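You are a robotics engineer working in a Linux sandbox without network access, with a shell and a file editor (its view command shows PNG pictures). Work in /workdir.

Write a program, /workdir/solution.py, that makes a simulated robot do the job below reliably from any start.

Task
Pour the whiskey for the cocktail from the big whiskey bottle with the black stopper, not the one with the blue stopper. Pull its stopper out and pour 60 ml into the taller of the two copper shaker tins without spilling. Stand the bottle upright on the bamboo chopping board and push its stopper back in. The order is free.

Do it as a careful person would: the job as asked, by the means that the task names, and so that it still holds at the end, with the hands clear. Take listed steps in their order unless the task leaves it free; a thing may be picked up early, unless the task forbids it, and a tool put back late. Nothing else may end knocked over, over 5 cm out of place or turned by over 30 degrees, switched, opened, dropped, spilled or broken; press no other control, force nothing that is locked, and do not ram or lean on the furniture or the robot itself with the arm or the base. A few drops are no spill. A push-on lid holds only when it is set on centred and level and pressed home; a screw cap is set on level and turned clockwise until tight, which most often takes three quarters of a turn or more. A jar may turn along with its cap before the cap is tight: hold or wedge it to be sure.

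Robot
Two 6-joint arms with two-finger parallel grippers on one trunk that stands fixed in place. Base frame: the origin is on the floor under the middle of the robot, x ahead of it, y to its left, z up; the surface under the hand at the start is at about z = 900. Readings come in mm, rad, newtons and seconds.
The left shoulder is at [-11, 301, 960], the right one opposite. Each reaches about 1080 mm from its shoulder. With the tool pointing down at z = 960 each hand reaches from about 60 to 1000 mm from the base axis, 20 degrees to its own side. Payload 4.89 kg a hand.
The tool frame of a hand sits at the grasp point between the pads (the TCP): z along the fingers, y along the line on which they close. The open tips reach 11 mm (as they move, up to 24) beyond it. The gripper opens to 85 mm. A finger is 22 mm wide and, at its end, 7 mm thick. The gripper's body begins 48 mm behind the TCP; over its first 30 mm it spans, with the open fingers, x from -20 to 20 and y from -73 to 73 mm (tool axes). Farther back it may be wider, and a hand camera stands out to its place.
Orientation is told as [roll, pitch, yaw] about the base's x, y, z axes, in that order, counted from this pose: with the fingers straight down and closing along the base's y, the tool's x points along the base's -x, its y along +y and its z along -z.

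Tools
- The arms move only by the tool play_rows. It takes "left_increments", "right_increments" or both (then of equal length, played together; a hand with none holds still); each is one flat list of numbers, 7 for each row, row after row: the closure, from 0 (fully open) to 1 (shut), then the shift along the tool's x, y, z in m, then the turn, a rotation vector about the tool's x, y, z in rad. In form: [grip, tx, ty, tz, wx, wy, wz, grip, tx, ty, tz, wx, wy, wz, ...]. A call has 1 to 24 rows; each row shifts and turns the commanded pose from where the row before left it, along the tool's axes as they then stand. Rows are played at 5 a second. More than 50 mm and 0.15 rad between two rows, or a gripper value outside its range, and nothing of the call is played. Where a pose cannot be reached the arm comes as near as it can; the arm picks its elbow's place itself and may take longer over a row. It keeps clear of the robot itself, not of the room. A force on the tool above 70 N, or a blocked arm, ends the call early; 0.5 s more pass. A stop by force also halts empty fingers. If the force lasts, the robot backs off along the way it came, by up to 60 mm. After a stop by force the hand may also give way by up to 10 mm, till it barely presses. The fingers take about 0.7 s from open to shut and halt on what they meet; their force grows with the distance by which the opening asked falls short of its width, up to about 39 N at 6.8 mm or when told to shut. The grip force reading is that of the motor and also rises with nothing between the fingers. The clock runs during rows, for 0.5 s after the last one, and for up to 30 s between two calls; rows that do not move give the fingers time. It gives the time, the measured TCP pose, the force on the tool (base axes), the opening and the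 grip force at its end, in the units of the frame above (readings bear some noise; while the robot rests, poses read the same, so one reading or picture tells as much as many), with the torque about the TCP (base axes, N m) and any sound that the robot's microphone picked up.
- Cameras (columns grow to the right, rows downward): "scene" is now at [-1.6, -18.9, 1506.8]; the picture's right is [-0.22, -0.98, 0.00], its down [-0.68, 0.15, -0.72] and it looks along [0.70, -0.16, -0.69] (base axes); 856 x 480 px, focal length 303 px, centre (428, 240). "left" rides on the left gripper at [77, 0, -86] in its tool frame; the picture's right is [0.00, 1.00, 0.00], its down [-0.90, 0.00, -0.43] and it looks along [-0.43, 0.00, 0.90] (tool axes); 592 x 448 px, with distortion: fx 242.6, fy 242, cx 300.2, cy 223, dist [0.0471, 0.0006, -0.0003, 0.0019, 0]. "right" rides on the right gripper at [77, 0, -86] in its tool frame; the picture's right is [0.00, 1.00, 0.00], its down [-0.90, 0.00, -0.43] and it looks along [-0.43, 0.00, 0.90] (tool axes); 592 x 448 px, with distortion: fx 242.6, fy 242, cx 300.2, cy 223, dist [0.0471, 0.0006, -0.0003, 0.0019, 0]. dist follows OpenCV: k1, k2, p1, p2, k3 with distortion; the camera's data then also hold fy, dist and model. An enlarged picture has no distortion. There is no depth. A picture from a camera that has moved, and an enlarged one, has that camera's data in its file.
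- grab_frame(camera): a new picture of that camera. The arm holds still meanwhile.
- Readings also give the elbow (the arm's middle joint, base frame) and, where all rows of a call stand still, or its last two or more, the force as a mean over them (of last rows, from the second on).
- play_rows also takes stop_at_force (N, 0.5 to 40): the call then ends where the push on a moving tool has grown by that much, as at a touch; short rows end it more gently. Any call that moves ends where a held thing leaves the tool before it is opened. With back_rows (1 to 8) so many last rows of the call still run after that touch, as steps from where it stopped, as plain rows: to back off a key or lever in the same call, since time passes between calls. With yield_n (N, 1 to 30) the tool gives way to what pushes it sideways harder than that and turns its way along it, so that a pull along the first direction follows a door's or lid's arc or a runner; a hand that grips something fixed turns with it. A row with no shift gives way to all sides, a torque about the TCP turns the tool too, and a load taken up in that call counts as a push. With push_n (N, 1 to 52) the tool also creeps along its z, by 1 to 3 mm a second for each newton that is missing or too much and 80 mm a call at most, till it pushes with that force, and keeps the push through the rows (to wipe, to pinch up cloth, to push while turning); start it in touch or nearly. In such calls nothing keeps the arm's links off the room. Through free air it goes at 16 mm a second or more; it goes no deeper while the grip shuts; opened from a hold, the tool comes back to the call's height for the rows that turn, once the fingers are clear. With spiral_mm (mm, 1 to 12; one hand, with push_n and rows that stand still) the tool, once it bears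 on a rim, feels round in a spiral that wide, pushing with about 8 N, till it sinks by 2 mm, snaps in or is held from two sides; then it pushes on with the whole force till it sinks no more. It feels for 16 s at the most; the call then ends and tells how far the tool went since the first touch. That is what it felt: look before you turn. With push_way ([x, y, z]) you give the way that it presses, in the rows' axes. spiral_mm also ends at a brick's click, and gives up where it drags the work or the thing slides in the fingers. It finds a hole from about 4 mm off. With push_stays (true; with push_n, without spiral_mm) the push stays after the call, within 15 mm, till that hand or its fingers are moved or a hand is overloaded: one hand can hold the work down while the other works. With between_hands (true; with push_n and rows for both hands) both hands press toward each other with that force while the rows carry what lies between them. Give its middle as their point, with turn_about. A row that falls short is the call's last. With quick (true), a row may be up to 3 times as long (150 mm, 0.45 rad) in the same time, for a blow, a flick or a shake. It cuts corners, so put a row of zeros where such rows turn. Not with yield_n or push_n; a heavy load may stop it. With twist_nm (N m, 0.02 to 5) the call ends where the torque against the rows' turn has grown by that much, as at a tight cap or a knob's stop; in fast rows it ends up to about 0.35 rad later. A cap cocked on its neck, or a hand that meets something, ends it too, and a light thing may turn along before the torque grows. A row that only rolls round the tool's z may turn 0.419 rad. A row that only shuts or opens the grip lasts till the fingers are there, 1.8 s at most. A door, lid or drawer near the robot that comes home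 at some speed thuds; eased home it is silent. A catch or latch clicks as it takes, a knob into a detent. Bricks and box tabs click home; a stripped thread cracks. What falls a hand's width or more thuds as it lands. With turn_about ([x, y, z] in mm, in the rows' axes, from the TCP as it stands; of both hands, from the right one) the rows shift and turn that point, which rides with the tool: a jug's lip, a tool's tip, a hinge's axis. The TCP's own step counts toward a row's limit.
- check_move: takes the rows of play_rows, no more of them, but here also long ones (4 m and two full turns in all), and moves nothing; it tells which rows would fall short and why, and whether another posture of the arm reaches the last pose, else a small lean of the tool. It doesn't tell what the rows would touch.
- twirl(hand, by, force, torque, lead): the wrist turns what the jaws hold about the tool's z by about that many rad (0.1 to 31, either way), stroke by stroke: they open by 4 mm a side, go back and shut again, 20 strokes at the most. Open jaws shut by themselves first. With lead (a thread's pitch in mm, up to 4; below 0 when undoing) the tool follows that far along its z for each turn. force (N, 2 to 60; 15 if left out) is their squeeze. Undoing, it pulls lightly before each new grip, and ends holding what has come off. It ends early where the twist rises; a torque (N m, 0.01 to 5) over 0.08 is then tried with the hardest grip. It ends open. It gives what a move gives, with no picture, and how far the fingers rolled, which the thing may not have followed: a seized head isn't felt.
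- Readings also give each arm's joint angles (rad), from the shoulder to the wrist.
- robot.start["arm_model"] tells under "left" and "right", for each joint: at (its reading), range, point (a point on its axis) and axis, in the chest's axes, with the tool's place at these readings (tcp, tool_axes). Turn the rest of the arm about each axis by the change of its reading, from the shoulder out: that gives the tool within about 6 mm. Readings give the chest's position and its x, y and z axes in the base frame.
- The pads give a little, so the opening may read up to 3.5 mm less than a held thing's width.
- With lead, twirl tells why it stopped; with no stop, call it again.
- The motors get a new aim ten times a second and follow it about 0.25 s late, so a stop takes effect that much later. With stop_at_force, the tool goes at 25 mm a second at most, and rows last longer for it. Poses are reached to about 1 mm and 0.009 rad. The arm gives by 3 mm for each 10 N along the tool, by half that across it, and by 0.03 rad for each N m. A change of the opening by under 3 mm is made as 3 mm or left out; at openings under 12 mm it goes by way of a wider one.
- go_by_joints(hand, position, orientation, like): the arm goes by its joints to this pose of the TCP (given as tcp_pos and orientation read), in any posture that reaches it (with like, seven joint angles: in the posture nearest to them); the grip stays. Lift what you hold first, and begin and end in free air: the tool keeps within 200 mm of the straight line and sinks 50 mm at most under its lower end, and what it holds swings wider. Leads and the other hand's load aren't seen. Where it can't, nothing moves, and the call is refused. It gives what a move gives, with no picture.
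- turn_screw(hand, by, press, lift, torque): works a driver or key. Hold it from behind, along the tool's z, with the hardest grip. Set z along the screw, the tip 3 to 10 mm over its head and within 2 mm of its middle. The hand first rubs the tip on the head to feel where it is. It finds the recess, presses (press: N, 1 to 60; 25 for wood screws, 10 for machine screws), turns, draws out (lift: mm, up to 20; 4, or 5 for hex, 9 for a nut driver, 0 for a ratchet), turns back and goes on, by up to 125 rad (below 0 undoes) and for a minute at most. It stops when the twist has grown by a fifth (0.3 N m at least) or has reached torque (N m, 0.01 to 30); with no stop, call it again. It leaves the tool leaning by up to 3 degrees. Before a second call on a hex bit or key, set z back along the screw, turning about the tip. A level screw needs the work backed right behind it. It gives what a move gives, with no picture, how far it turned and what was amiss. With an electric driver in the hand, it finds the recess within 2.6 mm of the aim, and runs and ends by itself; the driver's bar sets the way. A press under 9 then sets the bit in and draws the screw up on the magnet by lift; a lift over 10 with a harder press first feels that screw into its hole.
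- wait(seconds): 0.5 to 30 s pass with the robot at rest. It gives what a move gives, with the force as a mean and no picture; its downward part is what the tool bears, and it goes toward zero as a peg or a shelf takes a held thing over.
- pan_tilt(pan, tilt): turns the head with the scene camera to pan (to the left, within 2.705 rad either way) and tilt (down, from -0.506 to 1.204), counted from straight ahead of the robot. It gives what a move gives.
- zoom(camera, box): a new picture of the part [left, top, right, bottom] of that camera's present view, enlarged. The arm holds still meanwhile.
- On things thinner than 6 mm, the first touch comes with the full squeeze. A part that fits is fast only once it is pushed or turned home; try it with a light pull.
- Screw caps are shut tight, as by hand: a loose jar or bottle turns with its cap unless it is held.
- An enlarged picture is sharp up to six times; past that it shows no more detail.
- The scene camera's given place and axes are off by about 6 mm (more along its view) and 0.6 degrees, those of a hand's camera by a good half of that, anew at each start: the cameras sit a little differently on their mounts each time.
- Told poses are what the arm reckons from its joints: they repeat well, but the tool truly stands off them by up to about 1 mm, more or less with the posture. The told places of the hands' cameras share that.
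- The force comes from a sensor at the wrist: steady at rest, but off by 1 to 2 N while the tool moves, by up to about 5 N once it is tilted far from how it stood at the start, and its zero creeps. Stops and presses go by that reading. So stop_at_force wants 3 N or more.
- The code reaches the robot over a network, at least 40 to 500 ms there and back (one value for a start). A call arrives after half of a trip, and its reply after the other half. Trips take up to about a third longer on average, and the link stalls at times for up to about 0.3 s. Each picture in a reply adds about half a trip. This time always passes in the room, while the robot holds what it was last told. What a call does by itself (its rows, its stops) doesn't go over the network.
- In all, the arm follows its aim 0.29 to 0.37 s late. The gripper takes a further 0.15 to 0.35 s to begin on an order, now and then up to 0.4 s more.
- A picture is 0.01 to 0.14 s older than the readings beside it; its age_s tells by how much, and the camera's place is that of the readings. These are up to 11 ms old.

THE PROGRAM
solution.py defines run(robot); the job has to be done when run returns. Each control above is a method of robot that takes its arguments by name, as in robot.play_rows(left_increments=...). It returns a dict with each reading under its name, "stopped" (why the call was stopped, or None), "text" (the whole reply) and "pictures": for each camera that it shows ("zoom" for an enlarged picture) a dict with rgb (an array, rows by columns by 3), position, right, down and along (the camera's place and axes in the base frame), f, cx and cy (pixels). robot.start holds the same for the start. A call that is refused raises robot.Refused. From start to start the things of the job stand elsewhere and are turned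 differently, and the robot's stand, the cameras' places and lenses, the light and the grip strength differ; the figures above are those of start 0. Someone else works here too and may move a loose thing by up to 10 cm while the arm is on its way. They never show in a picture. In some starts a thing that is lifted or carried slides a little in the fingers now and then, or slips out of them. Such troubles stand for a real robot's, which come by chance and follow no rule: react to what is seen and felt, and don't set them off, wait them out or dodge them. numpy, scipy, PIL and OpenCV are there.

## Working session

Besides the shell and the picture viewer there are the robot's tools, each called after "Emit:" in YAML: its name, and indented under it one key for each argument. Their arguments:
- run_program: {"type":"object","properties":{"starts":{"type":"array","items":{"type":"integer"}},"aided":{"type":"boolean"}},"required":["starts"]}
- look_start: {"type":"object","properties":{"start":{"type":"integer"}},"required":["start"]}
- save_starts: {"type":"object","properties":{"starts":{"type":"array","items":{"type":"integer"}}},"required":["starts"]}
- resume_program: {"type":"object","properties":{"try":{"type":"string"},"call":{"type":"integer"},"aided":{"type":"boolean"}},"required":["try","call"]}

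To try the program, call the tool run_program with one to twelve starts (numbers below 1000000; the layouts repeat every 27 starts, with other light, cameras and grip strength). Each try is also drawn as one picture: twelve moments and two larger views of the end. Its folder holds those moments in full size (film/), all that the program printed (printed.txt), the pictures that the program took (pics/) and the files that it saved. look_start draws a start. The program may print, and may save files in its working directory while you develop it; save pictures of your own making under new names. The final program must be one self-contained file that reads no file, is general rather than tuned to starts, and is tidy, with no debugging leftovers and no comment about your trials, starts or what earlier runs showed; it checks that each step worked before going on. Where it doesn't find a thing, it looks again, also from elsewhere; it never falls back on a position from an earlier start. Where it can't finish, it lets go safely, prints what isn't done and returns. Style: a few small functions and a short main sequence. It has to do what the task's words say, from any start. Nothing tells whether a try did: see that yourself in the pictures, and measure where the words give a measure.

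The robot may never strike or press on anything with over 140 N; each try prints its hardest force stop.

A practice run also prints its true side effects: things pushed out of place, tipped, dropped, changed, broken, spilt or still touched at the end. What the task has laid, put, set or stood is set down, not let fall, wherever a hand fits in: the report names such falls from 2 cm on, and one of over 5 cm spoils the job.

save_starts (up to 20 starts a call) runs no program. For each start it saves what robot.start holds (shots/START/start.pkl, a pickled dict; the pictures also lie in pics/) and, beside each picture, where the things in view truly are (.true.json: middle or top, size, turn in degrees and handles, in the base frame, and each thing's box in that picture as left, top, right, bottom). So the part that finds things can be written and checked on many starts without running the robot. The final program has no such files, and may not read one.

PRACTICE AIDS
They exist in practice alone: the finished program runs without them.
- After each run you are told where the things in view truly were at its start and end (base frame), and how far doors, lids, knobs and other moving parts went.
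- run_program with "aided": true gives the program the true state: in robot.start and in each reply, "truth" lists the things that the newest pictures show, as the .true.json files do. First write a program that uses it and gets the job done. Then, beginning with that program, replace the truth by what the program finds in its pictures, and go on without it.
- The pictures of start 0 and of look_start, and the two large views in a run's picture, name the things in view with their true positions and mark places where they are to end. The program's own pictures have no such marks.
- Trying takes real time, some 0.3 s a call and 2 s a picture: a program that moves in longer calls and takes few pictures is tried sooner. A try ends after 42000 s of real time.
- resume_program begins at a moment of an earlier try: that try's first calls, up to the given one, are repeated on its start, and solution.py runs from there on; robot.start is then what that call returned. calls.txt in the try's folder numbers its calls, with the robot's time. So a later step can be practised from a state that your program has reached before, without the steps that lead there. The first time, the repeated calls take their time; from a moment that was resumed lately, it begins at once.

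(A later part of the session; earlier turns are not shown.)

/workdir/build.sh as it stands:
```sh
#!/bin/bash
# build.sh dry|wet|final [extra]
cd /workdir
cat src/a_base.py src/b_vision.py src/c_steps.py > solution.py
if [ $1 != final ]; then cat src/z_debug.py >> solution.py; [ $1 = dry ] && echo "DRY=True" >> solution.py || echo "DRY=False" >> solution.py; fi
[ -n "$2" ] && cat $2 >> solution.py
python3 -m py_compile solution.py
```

```bash
cd /workdir && cat src/z_debug.py; ls runs | tail -20; cat tinml.py; cat mont.py
```

```text
# ======== development only
np.set_printoptions(legacy='1.25', precision=1, suppress=True, linewidth=200)
import traceback, builtins
LOG = open('log.txt', 'w')
def print(*a):
    builtins.print(*a, file=LOG, flush=True)
    if str(a[0]).startswith(('Trouble', 'END', 'Not done', 'Traceback')): builtins.print(*[str(x)[-300:] for x in a])
class Spy:
    def __init__(s, robot):
        s.robot, s.start, s.n, s.truth, s.r = robot, robot.start, 0, {}, dict(robot.start)
        s.Refused = robot.Refused; s.fresh = {}
    def __getattr__(s, name):
        def call(**kw):
            r = getattr(s.robot, name)(**kw); s.n += 1
            if 'time' in r: s.r = r
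            s.fresh = {}
            for t in r.get('truth', []):
                k = t['name']
                if k == 'cork stopper' and abs((t['yaw'] - 142)) < 2 and t['centre'][2] == 1158 and t['centre'][0] > 690 and t['centre'][1] < -150: continue
                s.truth[k] = s.fresh[k] = t
            extra = {k: v for k, v in r.items() if not k.startswith(('left_', 'right_', 'left j', 'right j', 'chest', 'head', 'time', 'text', 'pictures', 'truth', 'taken', 'every', 'stopped in')) and v is not None and 'times;' not in k and name != 'check_move'}
            if 'as much as was asked' in extra.get('stopped', ''): extra['stopped'] = extra['stopped'][:17] + ' touch'
            opts = {k: v for k, v in kw.items() if 'increments' not in k and k != 'push_way'} if name == 'play_rows' else {}
            if extra or opts:
                h = 'left' if 'left_increments' in kw else 'right'
                print(f'   #{s.n} t={s.r["time"]} {name} {opts} {h}', r.get(h + '_tcp_pos'), 'F', r.get(h + '_force'), 'gap', r.get(h + '_finger_gap'), str(extra)[:330])
            if name == 'grab_frame' or name == 'zoom':
                for k, h in (('rye whiskey bottle', 'left'), ('cork stopper', 'right')):
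                    H = getattr(SC[0], h) if SC else None
                    if k in s.fresh and H is not None and H.closure == 1:
                        t = s.fresh[k]; p = (np.linalg.inv(H.at) @ [*t['centre'], 1])[:3]
                        if h not in LAST or np.linalg.norm(p - LAST[h]) > 2:
                            LAST[h] = p; print(f'   #{s.n} t={s.r["time"]} in {h}', p, 'tilt', t['tilt'], 'yaw', t['yaw'], 'gap', H.gap)
            return r
        return call
SC = []; SPY = []; LAST = {}
def _trace(name, after=None):
    f = globals()[name]
    def g(*a, **k):
        n0 = SPY[0].n; out = f(*a, **k)
        print(f'{name} #{n0}-{SPY[0].n} t={SPY[0].r["time"]}', after(out, *a) if after else '')
        return out
    globals()[name] = g
def _err(k, p):
    t = SPY[0].truth.get(k)
    return None if t is None or p is None else (np.array(p) - t['centre'])[:2]
def _rye():
    t = SPY[0].truth.get('rye whiskey bottle'); return t and (t['centre'], t['yaw'], t['tilt'])
def _cork():
    t = SPY[0].truth.get('cork stopper')
    return t and ((np.linalg.inv(SC[0].right.at) @ [*t['centre'], 1])[:3], t['tilt'])
_init = Scene.__init__
def _i(self, robot): _init(self, robot); SC.append(self)
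Scene.__init__ = _i
_trace('survey', lambda o, s: ('err', _err('rye whiskey bottle', s.foot), s.neighbours))
_trace('sight_bottle', lambda o, s: (round(float(o), 1), 'err', _err('rye whiskey bottle', s.foot), _rye()))
_trace('locate_bottle', lambda o, s: ('err', _err('rye whiskey bottle', s.foot)))
_trace('plan_neck_grip', lambda o, s: o)
_trace('measure_turn', lambda o, s: (o, 'true', _rye() and (_rye()[1] + 104 + 90) % 180 - 90))
_trace('choose_place', lambda o, s, t: o)
_trace('measure_cork', lambda o, s: ('tip', o[:3, 3], 'middle', (o @ [0, 0, 16.5, 1])[:3], 'tilt', round(float(np.degrees(o[2, 2])), 1), 'true', _cork()))
_trace('tin_stays', lambda o, s: (o, 'err', _err('large copper shaker tin', s.tin)))
_trace('find_lean', lambda o, p, b: ('lean', round(float(o), 2), 'believed', round(float(np.degrees(np.arccos(b[2, 2]))), 2), 'true', _rye()))
_trace('view_error', lambda o, p, h: o)
_trace('set_down')
_trace('read_ullage', lambda o, s: ('ullage', round(float(o), 2), 'ml', round(float((o - (s.full or o)) * ML_PER_MM), 1), 'hold', (s.hold @ [0, 0, 129, 1])[:3], 'true', _rye() and (np.linalg.inv(s.left.at) @ [*_rye()[0], 1])[:3]))
_trace('draw_stopper')
_trace('push_stopper', lambda o, s: s.right.heard)
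_outline = find_outline
def find_outline(*a):
    o = _outline(*a); print('      outline', o, round(float(np.ptp(o)), 1)); return o
_jaws = Hand.jaws
def _j(s, o):
    _jaws(s, o)
    if o == 0: print('   shut', s.side, s.gap, s.force)
Hand.jaws = _j
_tip = tip
def tip(scene, start, beyond):
    print('tip #%d start' % SPY[0].n, round(start, 2), 'beyond', round(beyond, 2), 'poured', round(scene.poured, 1))
    if DRY:
        _tip(scene, 77, -7); globals()['WANTED_ML'] = -100
    else:
        _tip(scene, start, beyond)
        b = scene.left.at @ scene.hold; print('   after tip:'); find_lean(scene.cameras.zoom('scene', (b @ [0, 0, 125, 1])[:3], 230), b)
_run = run
def run(robot):
    SPY.append(Spy(robot))
    try:
        _run(SPY[0])
        s = SC[0]
        if not DRY and not s.open and s.tin is not None:
            s.right.move(PARKED, pose(s.tin + [77, 0, 130], 0, 90)); s.cameras.look('right'); s.cameras.zoom('right', s.tin, 130)
            s.right.move(PARKED)
    except Exception: print(traceback.format_exc())
    t = SPY[0].truth.get('cork stopper')
    print('END poured', round(SC[0].poured, 1), 'heard', SC[0].right.heard, t and (t['centre'], t['tilt']))
014_start14
014_start15
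014_start16
014_start17
014_start18
014_start19
014_start20
014_start21
014_start22
014_start23
015_start1
015_start12
015_start16
015_start18
015_start2
015_start24
015_start25
015_start26
016_start12
017_start12
from dev import *
import sys,re
from scipy.ndimage import gaussian_filter1d as g1
def ring(p,c,r0,half,score,n=180):
    for it in range(4):
        a=np.linspace(0,2*np.pi,n,endpoint=False)[:,None]; r=np.arange(r0-half,r0+half,.02)[None]
        P=np.stack([c[0]+r*np.cos(a),c[1]+r*np.sin(a),0*r*a+1076],-1)
        S=score(sample(p,P,p['rgb'].astype(np.float32)))
        d=g1(g1(S,12,axis=1,order=1,mode='nearest'),1,axis=0,mode='wrap'); rr=r[0][d.argmax(1)]
        A=np.c_[np.ones(n),np.cos(a),np.sin(a)]; k=np.ones(n,bool)
        for _ in range(6):
            x=np.linalg.lstsq(A[k],rr[k],rcond=None)[0]; e=np.abs(rr-A@x); k=e<=np.percentile(e,65)
        r0,c=x[0],c+x[1:]; half=max(half*.55,1.0)
    return c,r0,e[k].mean()
def ml(z):
    p=pic(z); d=p['along']+0; 
    u=np.array([p['rgb'].shape[1]/2-p['cx'],p['rgb'].shape[0]/2-p['cy']])/p['f']; ray=p['along']+u[0]*p['right']+u[1]*p['down']
    c=(p['position']+ray*(1076-p['position'][2])/ray[2])[:2]
    c,R,e1=ring(p,c,45,7,lambda S:S.sum(-1))
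    c,R,e1=ring(p,c,R,1,lambda S:S.sum(-1))
    c2,r,e2=min((ring(p,c+o,18.4,1.5,lambda S:S[...,2]/(S.sum(-1)+10)) for o in ([0,0],[1.5,0],[3,0],[1.5,1.5],[1.5,-1.5])),key=lambda t:t[2])
    k=44.8/R; Hc=(p['position'][2]-1076)*k; rho=r*k
    dd=Hc*(44.8-rho)/(rho+0.0865*Hc); h=175.4-dd
    return np.pi*h*(29.6**2+29.6*.0865*h+(.0865*h)**2/3)/1000,R,r,e1,e2
if __name__=='__main__':
  for d in sorted(glob.glob(sys.argv[1])):
    z=sorted(glob.glob(d+'/pics/*zoom.png'))[-1]
    print(d,'tin %.1f R %.2f r %.2f res %.2f %.2f'%ml(z),[l.split()[2] for l in open(d+'/printed.txt') if l.startswith('END')])
import sys,cv2,numpy as np,json
def mont(ims,cols,out):
    h=max(i.shape[0] for i in ims);w=max(i.shape[1] for i in ims)
    rows=(len(ims)+cols-1)//cols
    M=np.zeros((rows*h,cols*w,3),np.uint8)
    for k,i in enumerate(ims): M[k//cols*h:k//cols*h+i.shape[0],k%cols*w:k%cols*w+i.shape[1]]=i
    cv2.imwrite(out,M)
if __name__=='__main__':
    mont([cv2.imread(f) for f in sys.argv[3:]],int(sys.argv[1]),sys.argv[2])
```

```bash
cd /workdir && ./build.sh dry && tail -1 solution.py
```

```text
DRY=True
```

Emit:
run_program:
  starts: [12,30,31,32,33,34,35,36,37,38,39,40]
  aided: true

```text
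start 12: the program ran to its end; ended at 258 s after 118 calls; force stops 0; side effects: none; picture: runs/018_start12/film.png
truly, at the start (base frame, mm): rye whiskey bottle middle [827.0, -10.0, 1029.0], turned -129.0 degrees; large copper shaker tin middle [449.0, -295.0, 988.0], turned -104.0 degrees; chopping board top [578.0, 93.0, 918.0], turned 88.0 degrees; bitters cap middle [620.0, -195.0, 1062.0], turned 112.0 degrees; part-peeled orange middle [591.0, 138.0, 955.0], turned 90.0 degrees; half-lifted orange peel middle [618.0, 113.0, 968.0], turned 90.0 degrees; bamboo chopping board middle [578.0, 93.0, 909.0], turned 88.0 degrees
truly, at the end (base frame, mm): rye whiskey bottle middle [494.0, -6.0, 1047.0], turned -95.0 degrees; large copper shaker tin middle [449.0, -295.0, 988.0], turned -104.0 degrees; chopping board top [578.0, 93.0, 918.0], turned 88.0 degrees; cork stopper middle [494.0, -6.0, 1176.0], turned -89.0 degrees; part-peeled orange middle [591.0, 137.0, 955.0], turned 90.0 degrees; half-lifted orange peel middle [618.0, 113.0, 968.0], turned 90.0 degrees; bamboo chopping board middle [578.0, 93.0, 909.0], turned 88.0 degrees; orange peel middle [651.0, 102.0, 923.0]; torn orange end middle [532.0, -117.0, 917.0], turned 90.0 degrees; bitters cap middle [620.0, -195.0, 1062.0], turned 112.0 degrees; bitters bottle middle [620.0, -195.0, 984.0], turned 112.0 degrees; small copper shaker tin middle [475.0, -615.0, 964.0], turned 90.0 degrees; tall copper jigger middle [600.0, -565.0, 961.0], turned 90.0 degrees
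truly, parts that move: syrup pump slides from 0 (shut) to 13 (open) mm: -0 at the start, -0 to -0 on the way, -0 at the end
END poured 1.1 heard snap ([494.0, -6.0, 1176.0], 0)

start 30: the program ran to its end; ended at 264 s after 127 calls; force stops 0; side effects: none; picture: runs/018_start30/film.png
truly, at the start (base frame, mm): rye whiskey bottle middle [650.0, -139.0, 1029.0], turned 129.0 degrees; large copper shaker tin middle [389.0, -133.0, 988.0], turned 74.0 degrees; chopping board top [528.0, 142.0, 918.0], turned 88.0 degrees; cork stopper middle [650.0, -139.0, 1158.0], turned 129.0 degrees; bitters cap middle [570.0, -146.0, 1062.0], turned 112.0 degrees; cork stopper middle [754.0, -209.0, 1158.0], turned 142.0 degrees; bitters bottle middle [570.0, -146.0, 984.0], turned 112.0 degrees; half-lifted orange peel middle [568.0, 163.0, 968.0], turned 90.0 degrees; part-peeled orange middle [541.0, 187.0, 955.0], turned 90.0 degrees; gilt glass mug middle [586.0, -344.0, 946.0], turned 18.0 degrees; bamboo chopping board middle [528.0, 142.0, 909.0], turned 88.0 degrees; torn orange end middle [482.0, -67.0, 917.0], turned 90.0 degrees; gilt rocks glass middle [435.0, -450.0, 946.0], turned 110.0 degrees; orange peel middle [601.0, 151.0, 923.0]; wheat whiskey bottle middle [754.0, -209.0, 1029.0], turned 142.0 degrees
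truly, at the end (base frame, mm): rye whiskey bottle middle [490.0, 36.0, 1047.0], turned 120.0 degrees; large copper shaker tin middle [389.0, -133.0, 988.0], turned 74.0 degrees; cork stopper middle [490.0, 36.0, 1176.0], turned 131.0 degrees; half-lifted orange peel middle [568.0, 163.0, 968.0], turned 90.0 degrees; bamboo chopping board middle [528.0, 142.0, 909.0], turned 88.0 degrees; orange peel middle [601.0, 152.0, 923.0]; torn orange end middle [482.0, -67.0, 917.0], turned 90.0 degrees; bitters cap middle [570.0, -146.0, 1062.0], turned 112.0 degrees; bitters bottle middle [570.0, -146.0, 984.0], turned 112.0 degrees; tall copper jigger middle [550.0, -515.0, 961.0], turned 90.0 degrees; black muddler middle [540.0, -625.0, 1004.0], turned 90.0 degrees; small copper shaker tin middle [425.0, -565.0, 964.0], turned 90.0 degrees; cork stopper middle [754.0, -209.0, 1158.0], turned 142.0 degrees
truly, parts that move: syrup pump slides from 0 (shut) to 13 (open) mm: -0 at the start, -0 to -0 on the way, -0 at the end
END poured -1.0 heard snap ([490.0, 36.0, 1176.0], 0)

start 31: the program ran to its end; ended at 227 s after 122 calls; force stops 0; side effects: none; picture: runs/018_start31/film.png
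truly, at the start (base frame, mm): rye whiskey bottle middle [765.0, -95.0, 1029.0], turned -178.0 degrees; large copper shaker tin middle [468.0, -236.0, 988.0], turned 107.0 degrees; chopping board top [578.0, 143.0, 918.0], turned 88.0 degrees; bitters cap middle [620.0, -145.0, 1062.0], turned 112.0 degrees; bitters bottle middle [620.0, -145.0, 984.0], turned 112.0 degrees; part-peeled orange middle [591.0, 188.0, 955.0], turned 90.0 degrees; half-lifted orange peel middle [618.0, 163.0, 968.0], turned 90.0 degrees; cork stopper middle [765.0, -95.0, 1158.0], turned -178.0 degrees; gilt rocks glass middle [485.0, -450.0, 946.0], turned 110.0 degrees; cork stopper middle [804.0, -208.0, 1158.0], turned 142.0 degrees; gilt glass mug middle [637.0, -344.0, 946.0], turned 18.0 degrees; torn orange end middle [532.0, -67.0, 917.0], turned 90.0 degrees; bamboo chopping board middle [578.0, 143.0, 909.0], turned 88.0 degrees
truly, at the end (base frame, mm): rye whiskey bottle middle [499.0, 27.0, 1047.0], turned 129.0 degrees; large copper shaker tin middle [468.0, -236.0, 988.0], turned 107.0 degrees; cork stopper middle [499.0, 27.0, 1176.0], turned 126.0 degrees; part-peeled orange middle [591.0, 188.0, 955.0], turned 90.0 degrees; half-lifted orange peel middle [618.0, 163.0, 968.0], turned 90.0 degrees; bamboo chopping board middle [578.0, 143.0, 909.0], turned 88.0 degrees; torn orange end middle [532.0, -67.0, 917.0], turned 90.0 degrees; orange peel middle [651.0, 152.0, 923.0]; bitters cap middle [620.0, -145.0, 1062.0], turned 112.0 degrees; bitters bottle middle [620.0, -145.0, 984.0], turned 112.0 degrees; small copper shaker tin middle [475.0, -565.0, 964.0], turned 90.0 degrees; tall copper jigger middle [600.0, -515.0, 961.0], turned 90.0 degrees; black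 muddler middle [590.0, -625.0, 1004.0], turned 90.0 degrees
truly, parts that move: syrup pump slides from 0 (shut) to 13 (open) mm: -0 at the start, -0 to -0 on the way, -0 at the end
END poured -2.5 heard snap ([499.0, 27.0, 1176.0], 0)

start 32: the program ran to its end; ended at 237 s after 121 calls; force stops 0; side effects: none; picture: runs/018_start32/film.png
truly, at the start (base frame, mm): rye whiskey bottle middle [767.0, -93.0, 1029.0], turned 177.0 degrees; large copper shaker tin middle [470.0, -189.0, 988.0], turned 19.0 degrees; chopping board top [578.0, 142.0, 918.0], turned 88.0 degrees; bitters cap middle [620.0, -146.0, 1062.0], turned 112.0 degrees; bitters bottle middle [620.0, -146.0, 984.0], turned 112.0 degrees; cork stopper middle [767.0, -93.0, 1158.0], turned 177.0 degrees; cork stopper middle [804.0, -209.0, 1158.0], turned 142.0 degrees; torn orange end middle [532.0, -67.0, 917.0], turned 90.0 degrees; gilt rocks glass middle [485.0, -450.0, 946.0], turned 110.0 degrees; gilt glass mug middle [636.0, -344.0, 946.0], turned 18.0 degrees
truly, at the end (base frame, mm): rye whiskey bottle middle [543.0, 33.0, 1047.0], turned 124.0 degrees; large copper shaker tin middle [470.0, -189.0, 988.0], turned 19.0 degrees; cork stopper middle [543.0, 33.0, 1176.0], turned 122.0 degrees; part-peeled orange middle [591.0, 187.0, 955.0], turned 90.0 degrees; half-lifted orange peel middle [618.0, 163.0, 968.0], turned 90.0 degrees; bamboo chopping board middle [578.0, 142.0, 909.0], turned 88.0 degrees; orange peel middle [651.0, 152.0, 923.0]; torn orange end middle [532.0, -67.0, 917.0], turned 90.0 degrees; bitters cap middle [620.0, -146.0, 1062.0], turned 112.0 degrees; bitters bottle middle [620.0, -146.0, 984.0], turned 112.0 degrees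; small copper shaker tin middle [475.0, -565.0, 964.0], turned 90.0 degrees; tall copper jigger middle [600.0, -515.0, 961.0], turned 90.0 degrees; black muddler middle [590.0, -625.0, 1004.0], turned 90.0 degrees
truly, parts that move: syrup pump slides from 0 (shut) to 13 (open) mm: -0 at the start, -0 to -0 on the way, -0 at the end
END poured 0.0 heard snap ([543.0, 33.0, 1176.0], 0)

start 33: the program ran to its end; ended at 229 s after 118 calls; force stops 0; side effects: none; picture: runs/018_start33/film.png
truly, at the start (base frame, mm): rye whiskey bottle middle [884.0, -3.0, 1029.0], turned -32.0 degrees; large copper shaker tin middle [477.0, -166.0, 988.0], turned -29.0 degrees; chopping board top [578.0, 143.0, 918.0], turned 88.0 degrees; bitters cap middle [620.0, -145.0, 1062.0], turned 112.0 degrees; bitters bottle middle [620.0, -145.0, 984.0], turned 112.0 degrees; torn orange end middle [532.0, -67.0, 917.0], turned 90.0 degrees; part-peeled orange middle [591.0, 188.0, 955.0], turned 90.0 degrees; half-lifted orange peel middle [618.0, 163.0, 968.0], turned 90.0 degrees
truly, at the end (base frame, mm): rye whiskey bottle middle [499.0, 61.0, 1047.0], turned -60.0 degrees; large copper shaker tin middle [477.0, -166.0, 988.0], turned -29.0 degrees; chopping board top [578.0, 143.0, 918.0], turned 88.0 degrees; cork stopper middle [499.0, 61.0, 1176.0], turned -61.0 degrees; part-peeled orange middle [591.0, 188.0, 955.0], turned 90.0 degrees; half-lifted orange peel middle [618.0, 163.0, 968.0], turned 90.0 degrees; bamboo chopping board middle [578.0, 143.0, 909.0], turned 88.0 degrees; orange peel middle [651.0, 152.0, 923.0]; torn orange end middle [532.0, -67.0, 917.0], turned 90.0 degrees; bitters cap middle [620.0, -145.0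, 1062.0], turned 112.0 degrees; bitters bottle middle [620.0, -145.0, 984.0], turned 112.0 degrees; small copper shaker tin middle [475.0, -565.0, 964.0], turned 90.0 degrees; tall copper jigger middle [600.0, -515.0, 961.0], turned 90.0 degrees; black muddler middle [590.0, -625.0, 1004.0], turned 90.0 degrees
truly, parts that move: syrup pump slides from 0 (shut) to 13 (open) mm: -0 at the start, -0 to -0 on the way, -0 at the end
END poured 0.8 heard snap ([499.0, 61.0, 1176.0], 0)

start 34: the program ran to its end; ended at 244 s after 134 calls; force stops 0; side effects: none; picture: runs/018_start34/film.png
truly, at the start (base frame, mm): rye whiskey bottle middle [801.0, -79.0, 1029.0], turned -166.0 degrees; large copper shaker tin middle [446.0, -289.0, 988.0], turned 166.0 degrees; chopping board top [528.0, 142.0, 918.0], turned 88.0 degrees; bitters cap middle [570.0, -146.0, 1062.0], turned 112.0 degrees; half-lifted orange peel middle [568.0, 163.0, 968.0], turned 90.0 degrees; part-peeled orange middle [541.0, 187.0, 955.0], turned 90.0 degrees; bitters bottle middle [570.0, -146.0, 984.0], turned 112.0 degrees; cork stopper middle [754.0, -209.0, 1158.0], turned 142.0 degrees; gilt rocks glass middle [435.0, -450.0, 946.0], turned 110.0 degrees; gilt glass mug middle [586.0, -344.0, 946.0], turned 18.0 degrees; bamboo chopping board middle [528.0, 142.0, 909.0], turned 88.0 degrees; orange peel middle [601.0, 151.0, 923.0]; torn orange end middle [482.0, -67.0, 917.0], turned 90.0 degrees; tall copper jigger middle [550.0, -515.0, 961.0], turned 90.0 degrees; small copper shaker tin middle [425.0, -565.0, 964.0], turned 90.0 degrees
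truly, at the end (base frame, mm): rye whiskey bottle middle [494.0, 67.0, 1047.0], turned 155.0 degrees; large copper shaker tin middle [446.0, -289.0, 988.0], turned 166.0 degrees; cork stopper middle [494.0, 67.0, 1176.0], turned 154.0 degrees; part-peeled orange middle [541.0, 187.0, 955.0], turned 90.0 degrees; half-lifted orange peel middle [568.0, 163.0, 968.0], turned 90.0 degrees; bamboo chopping board middle [528.0, 142.0, 909.0], turned 88.0 degrees; torn orange end middle [482.0, -67.0, 917.0], turned 90.0 degrees; orange peel middle [601.0, 152.0, 923.0]; bitters cap middle [570.0, -146.0, 1062.0], turned 112.0 degrees; bitters bottle middle [570.0, -146.0, 984.0], turned 112.0 degrees; tall copper jigger middle [550.0, -515.0, 961.0], turned 90.0 degrees; black muddler middle [540.0, -625.0, 1004.0], turned 90.0 degrees; small copper shaker tin middle [425.0, -565.0, 964.0], turned 90.0 degrees; cork stopper middle [754.0, -209.0, 1158.0], turned 142.0 degrees
truly, parts that move: syrup pump slides from 0 (shut) to 13 (open) mm: -0 at the start, -0 to -0 on the way, -0 at the end
Trouble: the bottle's neck is not to be seen
END poured 1.3 heard snap ([494.0, 67.0, 1176.0], 0)

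start 35: the program ran to its end; ended at 233 s after 113 calls; force stops 0; side effects: none; picture: runs/018_start35/film.png
truly, at the start (base frame, mm): rye whiskey bottle middle [650.0, -139.0, 1029.0], turned 129.0 degrees; large copper shaker tin middle [447.0, -226.0, 988.0], turned 90.0 degrees; chopping board top [528.0, 142.0, 918.0], turned 88.0 degrees; cork stopper middle [650.0, -139.0, 1158.0], turned 129.0 degrees; bitters cap middle [570.0, -146.0, 1062.0], turned 112.0 degrees; half-lifted orange peel middle [568.0, 163.0, 968.0], turned 90.0 degrees; part-peeled orange middle [541.0, 187.0, 955.0], turned 90.0 degrees; bamboo chopping board middle [528.0, 142.0, 909.0], turned 88.0 degrees; torn orange end middle [482.0, -67.0, 917.0], turned 90.0 degrees; orange peel middle [601.0, 151.0, 923.0]
truly, at the end (base frame, mm): rye whiskey bottle middle [485.0, 42.0, 1047.0], turned 120.0 degrees; large copper shaker tin middle [447.0, -226.0, 988.0], turned 90.0 degrees; cork stopper middle [485.0, 42.0, 1176.0], turned 119.0 degrees; part-peeled orange middle [541.0, 187.0, 955.0], turned 90.0 degrees; half-lifted orange peel middle [568.0, 163.0, 968.0], turned 90.0 degrees; bamboo chopping board middle [528.0, 142.0, 909.0], turned 88.0 degrees; orange peel middle [601.0, 151.0, 923.0]; torn orange end middle [482.0, -67.0, 917.0], turned 90.0 degrees; bitters cap middle [570.0, -146.0, 1062.0], turned 112.0 degrees; bitters bottle middle [570.0, -146.0, 984.0], turned 112.0 degrees; tall copper jigger middle [550.0, -515.0, 961.0], turned 90.0 degrees; black muddler middle [540.0, -625.0, 1004.0], turned 90.0 degrees; small copper shaker tin middle [425.0, -565.0, 964.0], turned 90.0 degrees; cork stopper middle [754.0, -209.0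, 1158.0], turned 142.0 degrees
truly, parts that move: syrup pump slides from 0 (shut) to 13 (open) mm: -0 at the start, -0 to -0 on the way, -0 at the end
END poured -1.0 heard snap ([485.0, 42.0, 1176.0], 0)

start 36: the program ran to its end; ended at 269 s after 132 calls; force stops 0; side effects: none; picture: runs/018_start36/film.png
truly, at the start (base frame, mm): rye whiskey bottle middle [776.0, 48.0, 1029.0], turned 54.0 degrees; large copper shaker tin middle [431.0, -141.0, 988.0], turned -22.0 degrees; chopping board top [528.0, 192.0, 918.0], turned 88.0 degrees; bitters cap middle [570.0, -96.0, 1062.0], turned 112.0 degrees; part-peeled orange middle [541.0, 237.0, 955.0], turned 90.0 degrees; half-lifted orange peel middle [568.0, 213.0, 968.0], turned 90.0 degrees; bitters bottle middle [570.0, -96.0, 984.0], turned 112.0 degrees; bamboo chopping board middle [528.0, 192.0, 909.0], turned 88.0 degrees; cork stopper middle [754.0, -159.0, 1158.0], turned 142.0 degrees; torn orange end middle [482.0, -17.0, 917.0], turned 90.0 degrees; orange peel middle [601.0, 201.0, 923.0]
truly, at the end (base frame, mm): rye whiskey bottle middle [488.0, 99.0, 1047.0], turned -15.0 degrees; large copper shaker tin middle [431.0, -141.0, 988.0], turned -22.0 degrees; cork stopper middle [488.0, 99.0, 1176.0], turned -18.0 degrees; part-peeled orange middle [541.0, 237.0, 955.0], turned 90.0 degrees; half-lifted orange peel middle [568.0, 213.0, 968.0], turned 90.0 degrees; bamboo chopping board middle [528.0, 192.0, 909.0], turned 88.0 degrees; torn orange end middle [482.0, -17.0, 917.0], turned 90.0 degrees; bitters cap middle [570.0, -96.0, 1062.0], turned 112.0 degrees; orange peel middle [601.0, 202.0, 923.0]; bitters bottle middle [570.0, -96.0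, 984.0], turned 112.0 degrees; black muddler middle [540.0, -575.0, 1004.0], turned 90.0 degrees; small copper shaker tin middle [425.0, -515.0, 964.0], turned 90.0 degrees; tall copper jigger middle [550.0, -465.0, 961.0], turned 90.0 degrees
END poured 0.7 heard snap ([488.0, 99.0, 1176.0], 0)

start 37: the program ran to its end; ended at 234 s after 115 calls; force stops 0; side effects: none; picture: runs/018_start37/film.png
truly, at the start (base frame, mm): rye whiskey bottle middle [846.0, -5.0, 1029.0], turned 66.0 degrees; large copper shaker tin middle [459.0, -274.0, 988.0], turned -137.0 degrees; chopping board top [578.0, 143.0, 918.0], turned 88.0 degrees; bitters cap middle [620.0, -145.0, 1062.0], turned 112.0 degrees; bitters bottle middle [620.0, -145.0, 984.0], turned 112.0 degrees; torn orange end middle [532.0, -67.0, 917.0], turned 90.0 degrees
truly, at the end (base frame, mm): rye whiskey bottle middle [503.0, 63.0, 1047.0], turned 100.0 degrees; large copper shaker tin middle [459.0, -274.0, 988.0], turned -137.0 degrees; chopping board top [578.0, 143.0, 918.0], turned 88.0 degrees; cork stopper middle [503.0, 63.0, 1176.0], turned 100.0 degrees; part-peeled orange middle [591.0, 187.0, 955.0], turned 90.0 degrees; half-lifted orange peel middle [618.0, 163.0, 968.0], turned 90.0 degrees; bamboo chopping board middle [578.0, 143.0, 909.0], turned 88.0 degrees; orange peel middle [651.0, 152.0, 923.0]; torn orange end middle [532.0, -67.0, 917.0], turned 90.0 degrees; bitters cap middle [620.0, -145.0, 1062.0], turned 112.0 degrees; bitters bottle middle [620.0, -145.0, 984.0], turned 112.0 degrees; small copper shaker tin middle [475.0, -565.0, 964.0], turned 90.0 degrees; tall copper jigger middle [600.0, -515.0, 961.0], turned 90.0 degrees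; black muddler middle [590.0, -625.0, 1004.0], turned 90.0 degrees; gilt rocks glass middle [485.0, -450.0, 946.0], turned 110.0 degrees
truly, parts that move: syrup pump slides from 0 (shut) to 13 (open) mm: -0 at the start, -0 to -0 on the way, -0 at the end
END poured -1.3 heard snap ([503.0, 63.0, 1176.0], 0)

start 38: the program ran to its end; ended at 248 s after 115 calls; force stops 0; side effects: none; picture: runs/018_start38/film.png
truly, at the start (base frame, mm): rye whiskey bottle middle [838.0, -49.0, 1029.0], turned -107.0 degrees; large copper shaker tin middle [493.0, -171.0, 988.0], turned -64.0 degrees; chopping board top [578.0, 143.0, 918.0], turned 88.0 degrees; bitters cap middle [620.0, -145.0, 1062.0], turned 112.0 degrees; part-peeled orange middle [591.0, 188.0, 955.0], turned 90.0 degrees; half-lifted orange peel middle [618.0, 163.0, 968.0], turned 90.0 degrees; bitters bottle middle [620.0, -145.0, 984.0], turned 112.0 degrees; torn orange end middle [532.0, -67.0, 917.0], turned 90.0 degrees; bamboo chopping board middle [578.0, 143.0, 909.0], turned 88.0 degrees
truly, at the end (base frame, mm): rye whiskey bottle middle [490.0, 55.0, 1047.0], turned -75.0 degrees; large copper shaker tin middle [493.0, -171.0, 988.0], turned -64.0 degrees; chopping board top [578.0, 143.0, 918.0], turned 88.0 degrees; cork stopper middle [490.0, 55.0, 1176.0], turned -120.0 degrees; part-peeled orange middle [591.0, 188.0, 955.0], turned 90.0 degrees; half-lifted orange peel middle [618.0, 163.0, 968.0], turned 90.0 degrees; bamboo chopping board middle [578.0, 143.0, 909.0], turned 88.0 degrees; orange peel middle [651.0, 152.0, 923.0]; bitters cap middle [620.0, -145.0, 1062.0], turned 112.0 degrees; bitters bottle middle [620.0, -145.0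, 984.0], turned 112.0 degrees; small copper shaker tin middle [475.0, -565.0, 964.0], turned 90.0 degrees; tall copper jigger middle [600.0, -515.0, 961.0], turned 90.0 degrees; black muddler middle [590.0, -625.0, 1004.0], turned 90.0 degrees; gilt rocks glass middle [485.0, -450.0, 946.0], turned 110.0 degrees
truly, parts that move: syrup pump slides from 0 (shut) to 13 (open) mm: -0 at the start, -0 to -0 on the way, -0 at the end
END poured 0.3 heard snap ([490.0, 55.0, 1176.0], 0)

start 39: the program ran to its end; ended at 221 s after 118 calls; force stops 0; side effects: none; picture: runs/018_start39/film.png
truly, at the start (base frame, mm): rye whiskey bottle middle [827.0, -10.0, 1029.0], turned -129.0 degrees; large copper shaker tin middle [449.0, -295.0, 988.0], turned -104.0 degrees; chopping board top [578.0, 92.0, 918.0], turned 88.0 degrees; bitters cap middle [620.0, -196.0, 1062.0], turned 112.0 degrees; part-peeled orange middle [591.0, 137.0, 955.0], turned 90.0 degrees; half-lifted orange peel middle [618.0, 113.0, 968.0], turned 90.0 degrees
truly, at the end (base frame, mm): rye whiskey bottle middle [494.0, 40.0, 1047.0], turned -95.0 degrees; large copper shaker tin middle [449.0, -295.0, 988.0], turned -104.0 degrees; chopping board top [578.0, 92.0, 918.0], turned 88.0 degrees; cork stopper middle [494.0, 40.0, 1176.0], turned -94.0 degrees; part-peeled orange middle [591.0, 137.0, 955.0], turned 90.0 degrees; half-lifted orange peel middle [618.0, 113.0, 968.0], turned 90.0 degrees; bamboo chopping board middle [578.0, 92.0, 909.0], turned 88.0 degrees; orange peel middle [651.0, 101.0, 923.0]; torn orange end middle [532.0, -117.0, 917.0], turned 90.0 degrees; bitters cap middle [620.0, -196.0, 1062.0], turned 112.0 degrees; bitters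 bottle middle [620.0, -196.0, 984.0], turned 112.0 degrees; small copper shaker tin middle [475.0, -615.0, 964.0], turned 90.0 degrees; tall copper jigger middle [600.0, -565.0, 961.0], turned 90.0 degrees
truly, parts that move: syrup pump slides from 0 (shut) to 13 (open) mm: -0 at the start, -0 to -0 on the way, -0 at the end
END poured -0.4 heard snap ([494.0, 40.0, 1176.0], 0)

start 40: the program ran to its end; ended at 233 s after 115 calls; force stops 0; side effects: none; picture: runs/018_start40/film.png
truly, at the start (base frame, mm): rye whiskey bottle middle [840.0, -114.0, 1029.0], turned 85.0 degrees; large copper shaker tin middle [450.0, -285.0, 988.0], turned -125.0 degrees; chopping board top [578.0, 92.0, 918.0], turned 88.0 degrees; bitters cap middle [620.0, -196.0, 1062.0], turned 112.0 degrees; part-peeled orange middle [591.0, 137.0, 955.0], turned 90.0 degrees; half-lifted orange peel middle [618.0, 113.0, 968.0], turned 90.0 degrees; bamboo chopping board middle [578.0, 92.0, 909.0], turned 88.0 degrees; bitters bottle middle [620.0, -196.0, 984.0], turned 112.0 degrees; torn orange end middle [532.0, -117.0, 917.0], turned 90.0 degrees; cork stopper middle [804.0, -259.0, 1158.0], turned 142.0 degrees
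truly, at the end (base frame, mm): rye whiskey bottle middle [489.0, 1.0, 1047.0], turned 114.0 degrees; large copper shaker tin middle [450.0, -285.0, 988.0], turned -125.0 degrees; chopping board top [578.0, 92.0, 918.0], turned 88.0 degrees; cork stopper middle [489.0, 1.0, 1176.0], turned 116.0 degrees; part-peeled orange middle [591.0, 137.0, 955.0], turned 90.0 degrees; half-lifted orange peel middle [618.0, 113.0, 968.0], turned 90.0 degrees; bamboo chopping board middle [578.0, 92.0, 909.0], turned 88.0 degrees; orange peel middle [651.0, 102.0, 923.0]; torn orange end middle [532.0, -117.0, 917.0], turned 90.0 degrees; bitters cap middle [620.0, -196.0, 1062.0], turned 112.0 degrees; bitters bottle middle [620.0, -196.0, 984.0], turned 112.0 degrees; small copper shaker tin middle [475.0, -615.0, 964.0], turned 90.0 degrees; tall copper jigger middle [600.0, -565.0, 961.0], turned 90.0 degrees
truly, parts that move: syrup pump slides from 0 (shut) to 13 (open) mm: -0 at the start, -0 to -0 on the way, -0 at the end
END poured 0.7 heard snap ([489.0, 1.0, 1176.0], 0)
```

```bash
cd /workdir && for d in runs/018_*; do echo "== $d"; grep -E "read_ullage|view_error|Trouble|find_lean" $d/log.txt | cut -c1-170; done
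```

```text
== runs/018_start12
view_error #67-67 t=139.3 [-0.   2.7 -5.2]
read_ullage #62-67 t=139.3 ('ullage', 115.08, 'ml', 0.0, 'hold', array([14.2,  0.7, 29.9]), 'true', array([14.1,  0.4, 26.4]))
find_lean #73-73 t=149.8 ('lean', 1.4, 'believed', 67.65, 'true', ([447.0, -150.0, 1075.0], -90.0, 69))
view_error #81-81 t=168.8 [ 0.   2.3 -4.8]
read_ullage #76-81 t=168.8 ('ullage', 115.32, 'ml', 1.1, 'hold', array([17.7,  1. , 24.1]), 'true', array([16.7,  0.2, 20.9]))
== runs/018_start30
view_error #66-66 t=133.7 [-0.1  4.6 -4.5]
view_error #71-71 t=139.2 [-0.1  4.6 -5. ]
read_ullage #61-71 t=139.2 ('ullage', 109.05, 'ml', 0.0, 'hold', array([12.3,  0.2, 23.7]), 'true', array([13.4,  0.5, 27.8]))
find_lean #77-77 t=149.3 ('lean', 0.1, 'believed', 68.02, 'true', ([388.0, -4.0, 1078.0], 92.0, 67))
view_error #85-85 t=167.6 [-0.1  4.8 -4.9]
view_error #90-90 t=173.0 [-0.1  4.7 -4.9]
read_ullage #80-90 t=173.0 ('ullage', 108.84, 'ml', -1.0, 'hold', array([16.6, -0.9, 21.6]), 'true', array([17.9, -0.2, 25.3]))
== runs/018_start31
view_error #66-66 t=115.4 [ 0.1 16.5 -2.6]
view_error #71-71 t=119.5 [ 0.  16.5 -2.6]
read_ullage #61-71 t=119.5 ('ullage', 107.26, 'ml', 0.0, 'hold', array([13.5,  0.4, 13.8]), 'true', array([17.1, -0.9, 16.3]))
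find_lean #77-77 t=128.5 ('lean', -0.4, 'believed', 67.69, 'true', ([458.0, -109.0, 1076.0], 87.0, 68))
view_error #85-85 t=144.9 [ 0.1 16.8 -2.4]
read_ullage #80-85 t=144.9 ('ullage', 106.74, 'ml', -2.5, 'hold', array([13.3,  0.3, 13.5]), 'true', array([16.7, -0.7, 16. ]))
== runs/018_start32
view_error #70-70 t=125.2 [ 0.   6.5 -1.1]
read_ullage #65-70 t=125.2 ('ullage', 85.01, 'ml', 0.0, 'hold', array([10.4,  1.2, 27.6]), 'true', array([12.8,  0.4, 32.7]))
find_lean #76-76 t=134.4 ('lean', 0.4, 'believed', 67.98, 'true', ([469.0, -64.0, 1074.0], 89.0, 68))
view_error #84-84 t=150.9 [ 0.   6.7 -0.7]
read_ullage #79-84 t=150.9 ('ullage', 85.02, 'ml', 0.0, 'hold', array([10.2,  1.1, 27.6]), 'true', array([13.4,  0.7, 31.8]))
== runs/018_start33
view_error #67-67 t=121.5 [ 0.  -1.4 -1.3]
read_ullage #62-67 t=121.5 ('ullage', 111.51, 'ml', 0.0, 'hold', array([ 8.2,  0.4, 30.7]), 'true', array([10.4,  0.3, 31.2]))
find_lean #73-73 t=130.4 ('lean', 0.6, 'believed', 67.72, 'true', ([474.0, -34.0, 1075.0], -89.0, 69))
view_error #81-81 t=146.3 [ 0.  -1.2 -1. ]
read_ullage #76-81 t=146.3 ('ullage', 111.69, 'ml', 0.8, 'hold', array([ 7.9,  0.4, 30.9]), 'true', array([10.1,  0.2, 31.1]))
== runs/018_start34
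Trouble: the bottle's neck is not to be seen
view_error #81-81 t=133.2 [-0.  -4.1 -4. ]
read_ullage #76-81 t=133.2 ('ullage', 112.12, 'ml', 0.0, 'hold', array([11. ,  1.9, 30. ]), 'true', array([11.8,  0.4, 30.1]))
find_lean #87-87 t=142.9 ('lean', -0.1, 'believed', 67.8, 'true', ([443.0, -164.0, 1078.0], 89.0, 67))
view_error #95-95 t=158.6 [-0.1 -4.2 -4.3]
read_ullage #90-95 t=158.6 ('ullage', 112.4, 'ml', 1.3, 'hold', array([11. ,  1.6, 30. ]), 'true', array([11.2,  0.9, 29.8]))
== runs/018_start35
view_error #66-66 t=127.0 [ 0.  -2.7 -1.2]
read_ullage #61-66 t=127.0 ('ullage', 117.96, 'ml', 0.0, 'hold', array([13.3, -0.1, 36. ]), 'true', array([12. , -0.1, 31.2]))
find_lean #72-72 t=136.8 ('lean', -0.0, 'believed', 67.96, 'true', ([445.0, -88.0, 1079.0], 90.0, 68))
view_error #80-80 t=154.4 [ 0.  -2.2 -0.6]
read_ullage #75-80 t=154.4 ('ullage', 117.76, 'ml', -1.0, 'hold', array([13.2, -0.7, 36.1]), 'true', array([12.2, -0.1, 31.2]))
== runs/018_start36
view_error #75-75 t=139.3 [0.  4.1 0.2]
view_error #80-80 t=144.7 [0.  4.1 0.3]
read_ullage #70-80 t=144.7 ('ullage', 104.79, 'ml', 0.0, 'hold', array([ 3.4,  1.1, 44.2]), 'true', array([ 7.9,  0.5, 45.6]))
find_lean #86-86 t=154.8 ('lean', -0.3, 'believed', 68.01, 'true', ([431.0, -11.0, 1074.0], -92.0, 69))
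view_error #94-94 t=173.0 [0.  4.3 0.8]
read_ullage #89-94 t=173.0 ('ullage', 104.93, 'ml', 0.7, 'hold', array([ 2.9,  0.5, 44.4]), 'true', array([ 7.3,  0.7, 45.1]))
== runs/018_start37
view_error #68-68 t=128.6 [ 0.  -6.1 -2.2]
read_ullage #63-68 t=128.6 ('ullage', 101.14, 'ml', 0.0, 'hold', array([13.4, -0.2, 34.6]), 'true', array([13.5,  0.6, 31.6]))
find_lean #74-74 t=138.0 ('lean', -0.5, 'believed', 67.99, 'true', ([456.0, -137.0, 1078.0], 92.0, 68))
view_error #82-82 t=154.8 [ 0.  -6.4 -2.1]
read_ullage #77-82 t=154.8 ('ullage', 100.86, 'ml', -1.3, 'hold', array([13.4, -0.4, 34.6]), 'true', array([13.2,  0.8, 30.7]))
== runs/018_start38
view_error #68-68 t=137.5 [ 0.  -1.7 -2.7]
read_ullage #63-68 t=137.5 ('ullage', 117.83, 'ml', 0.0, 'hold', array([12. ,  0.4, 32.8]), 'true', array([10.7, -0.8, 33.2]))
find_lean #74-74 t=147.4 ('lean', -0.0, 'believed', 67.52, 'true', ([493.0, -44.0, 1081.0], -91.0, 67))
view_error #82-82 t=165.7 [ 0.  -1.6 -2.8]
read_ullage #77-82 t=165.7 ('ullage', 117.9, 'ml', 0.3, 'hold', array([12.1, -0. , 32.6]), 'true', array([11. , -1.2, 33.4]))
== runs/018_start39
view_error #67-67 t=116.9 [-0.1 -4.8 -7.3]
read_ullage #62-67 t=116.9 ('ullage', 88.78, 'ml', 0.0, 'hold', array([13.8,  0.3, 33.5]), 'true', array([12.8,  0.4, 31.3]))
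find_lean #73-73 t=125.7 ('lean', -0.3, 'believed', 67.87, 'true', ([454.0, -163.0, 1079.0], -90.0, 67))
view_error #81-81 t=141.4 [-0.1 -5.2 -7.4]
read_ullage #76-81 t=141.4 ('ullage', 88.7, 'ml', -0.4, 'hold', array([14.1, -0.4, 33.5]), 'true', array([12.9, -0.5, 31.8]))
== runs/018_start40
view_error #68-68 t=127.8 [-0.  -3.6 -3.1]
read_ullage #63-68 t=127.8 ('ullage', 121.13, 'ml', 0.0, 'hold', array([15.5,  1.5, 35.2]), 'true', array([13.2, -0.8, 32.7]))
find_lean #74-74 t=137.5 ('lean', 0.1, 'believed', 68.09, 'true', ([450.0, -153.0, 1079.0], 90.0, 67))
view_error #82-82 t=154.3 [-0.  -4.1 -2.8]
read_ullage #77-82 t=154.3 ('ullage', 121.28, 'ml', 0.7, 'hold', array([15.5,  1.5, 35.6]), 'true', array([13.5, -0.4, 32.2]))
```

```bash
cd /workdir && head -30 runs/018_start34/log.txt | cut -c1-220
```

```text
survey #1-5 t=6.9 ('err', array([9., 5.]), [array([ 760., -203.,  900.]), array([ 570., -137.,  900.])])
plan_neck_grip #6-7 t=9.0 (-45, 30)
Trouble: the bottle's neck is not to be seen
survey #13-17 t=25.1 ('err', array([9., 5.]), [array([ 760., -203.,  900.]), array([ 570., -137.,  900.])])
plan_neck_grip #18-19 t=27.1 (-45, 30)
sight_bottle #20-22 t=31.1 (8.3, 'err', array([ 4.5, -2. ]), ([801.0, -79.0, 1029.0], -166.0, 0))
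sight_bottle #23-25 t=33.3 (2.4, 'err', array([ 2.7, -0.3]), ([801.0, -79.0, 1029.0], -166.0, 0))
   #27 t=37.9 play_rows {'stop_at_force': 6} left [801.7, -77.4, 1133.7] F [-1.7, -0.1, 0.1] gap 70.4 {}
   shut left 29.4 [-2.9 -1.4  0.1]
   #33 t=46.6 in left [ 53.   -0.1 -89.8] tilt 0 yaw -166.0 gap 29.4
      outline [-45.3  52.8] 98.0
      outline [-23.5  39.9] 63.5
      outline [-41.9  59.5] 101.4
measure_turn #31-39 t=58.0 (59.0, 'true', 59.0)
choose_place #39-45 t=59.6 (array([488.,  60., 918.]), -25, -84.0)
   #48 t=70.6 play_rows {'stop_at_force': 5} left [487.9, 63.1, 1181.6] F [-1.4, -1.1, -9.4] gap 29.4 {}
   #49 t=75.1 play_rows {'stop_at_force': 5} left [487.4, 63.3, 1151.7] F [-2.1, -1.5, -6.7] gap 29.4 {'stopped': 'stopped in row 19 touch'}
set_down #45-53 t=82.7 
sight_bottle #54-56 t=84.6 (1.8, 'err', array([ 1.9, -1.4]), ([487.0, 63.0, 1047.0], 155.0, 0))
sight_bottle #57-59 t=88.8 (6.1, 'err', array([ 8., -1.]), ([487.0, 63.0, 1047.0], 155.0, 0))
locate_bottle #53-59 t=88.8 ('err', array([4.4, 5.3]))
   #61 t=95.4 play_rows {'stop_at_force': 5} left [473.0, 77.0, 1023.1] F [-1.3, 0.6, 0.3] gap 85.1 {}
   shut left 57.3 [-2.9 -2.   1.4]
   #64 t=105.3 play_rows {'stop_at_force': 6} right [490.1, 67.8, 1195.1] F [-0.1, -0.1, 0.4] gap 70.4 {}
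   shut right 34.9 [0.  0.7 1.8]
   #66 t=111.9 play_rows {} right [490.7, 68.3, 1239.8] F [-0.3, 0.1, -0.6] gap 34.9 {'heard': 'pop'}
draw_stopper #13-67 t=116.7 
   #69 t=118.0 in left [11.9  1.  29. ] tilt 0 yaw 155.0 gap 57.3
   #69 t=118.0 in right [19.7 -0.2  0.9] tilt 1 yaw 180.0 gap 34.9
tin_stays #70-71 t=120.1 (True, 'err', array([ 1. , -7.5]))
```

```bash
cd /workdir && ls runs/018_start34/pics | head -30; head -20 runs/018_start34/calls.txt | cut -c1-150
```

```text
000_left.json
000_left.png
000_right.json
000_right.png
000_scene.json
000_scene.png
005_scene.json
005_scene.png
006_zoom.json
006_zoom.png
011_left.json
011_left.png
020_scene.json
020_scene.png
021_zoom.json
021_zoom.png
026_left.json
026_left.png
027_zoom.json
027_zoom.png
029_left.json
029_left.png
030_zoom.json
030_zoom.png
040_scene.json
040_scene.png
042_zoom.json
042_zoom.png
045_zoom.json
045_zoom.png
1 2.9 s play_rows
2 5.7 s play_rows
3 6.9 s pan_tilt
4 7.0 s grab_frame
5 7.1 s zoom
6 9.0 s play_rows
7 9.1 s check_move
8 13.0 s play_rows
9 13.1 s grab_frame
10 14.8 s play_rows
11 16.1 s play_rows
12 17.9 s play_rows
13 19.9 s play_rows
14 24.0 s play_rows
15 25.1 s pan_tilt
16 25.1 s grab_frame
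17 25.2 s zoom
18 27.1 s play_rows
19 27.1 s check_move
20 31.1 s play_rows
```

```bash
cd /workdir && python3 mont.py 2 /tmp/m.png runs/018_start34/pics/011_left.png runs/018_start34/pics/026_left.png
```

```text
(no output)
```

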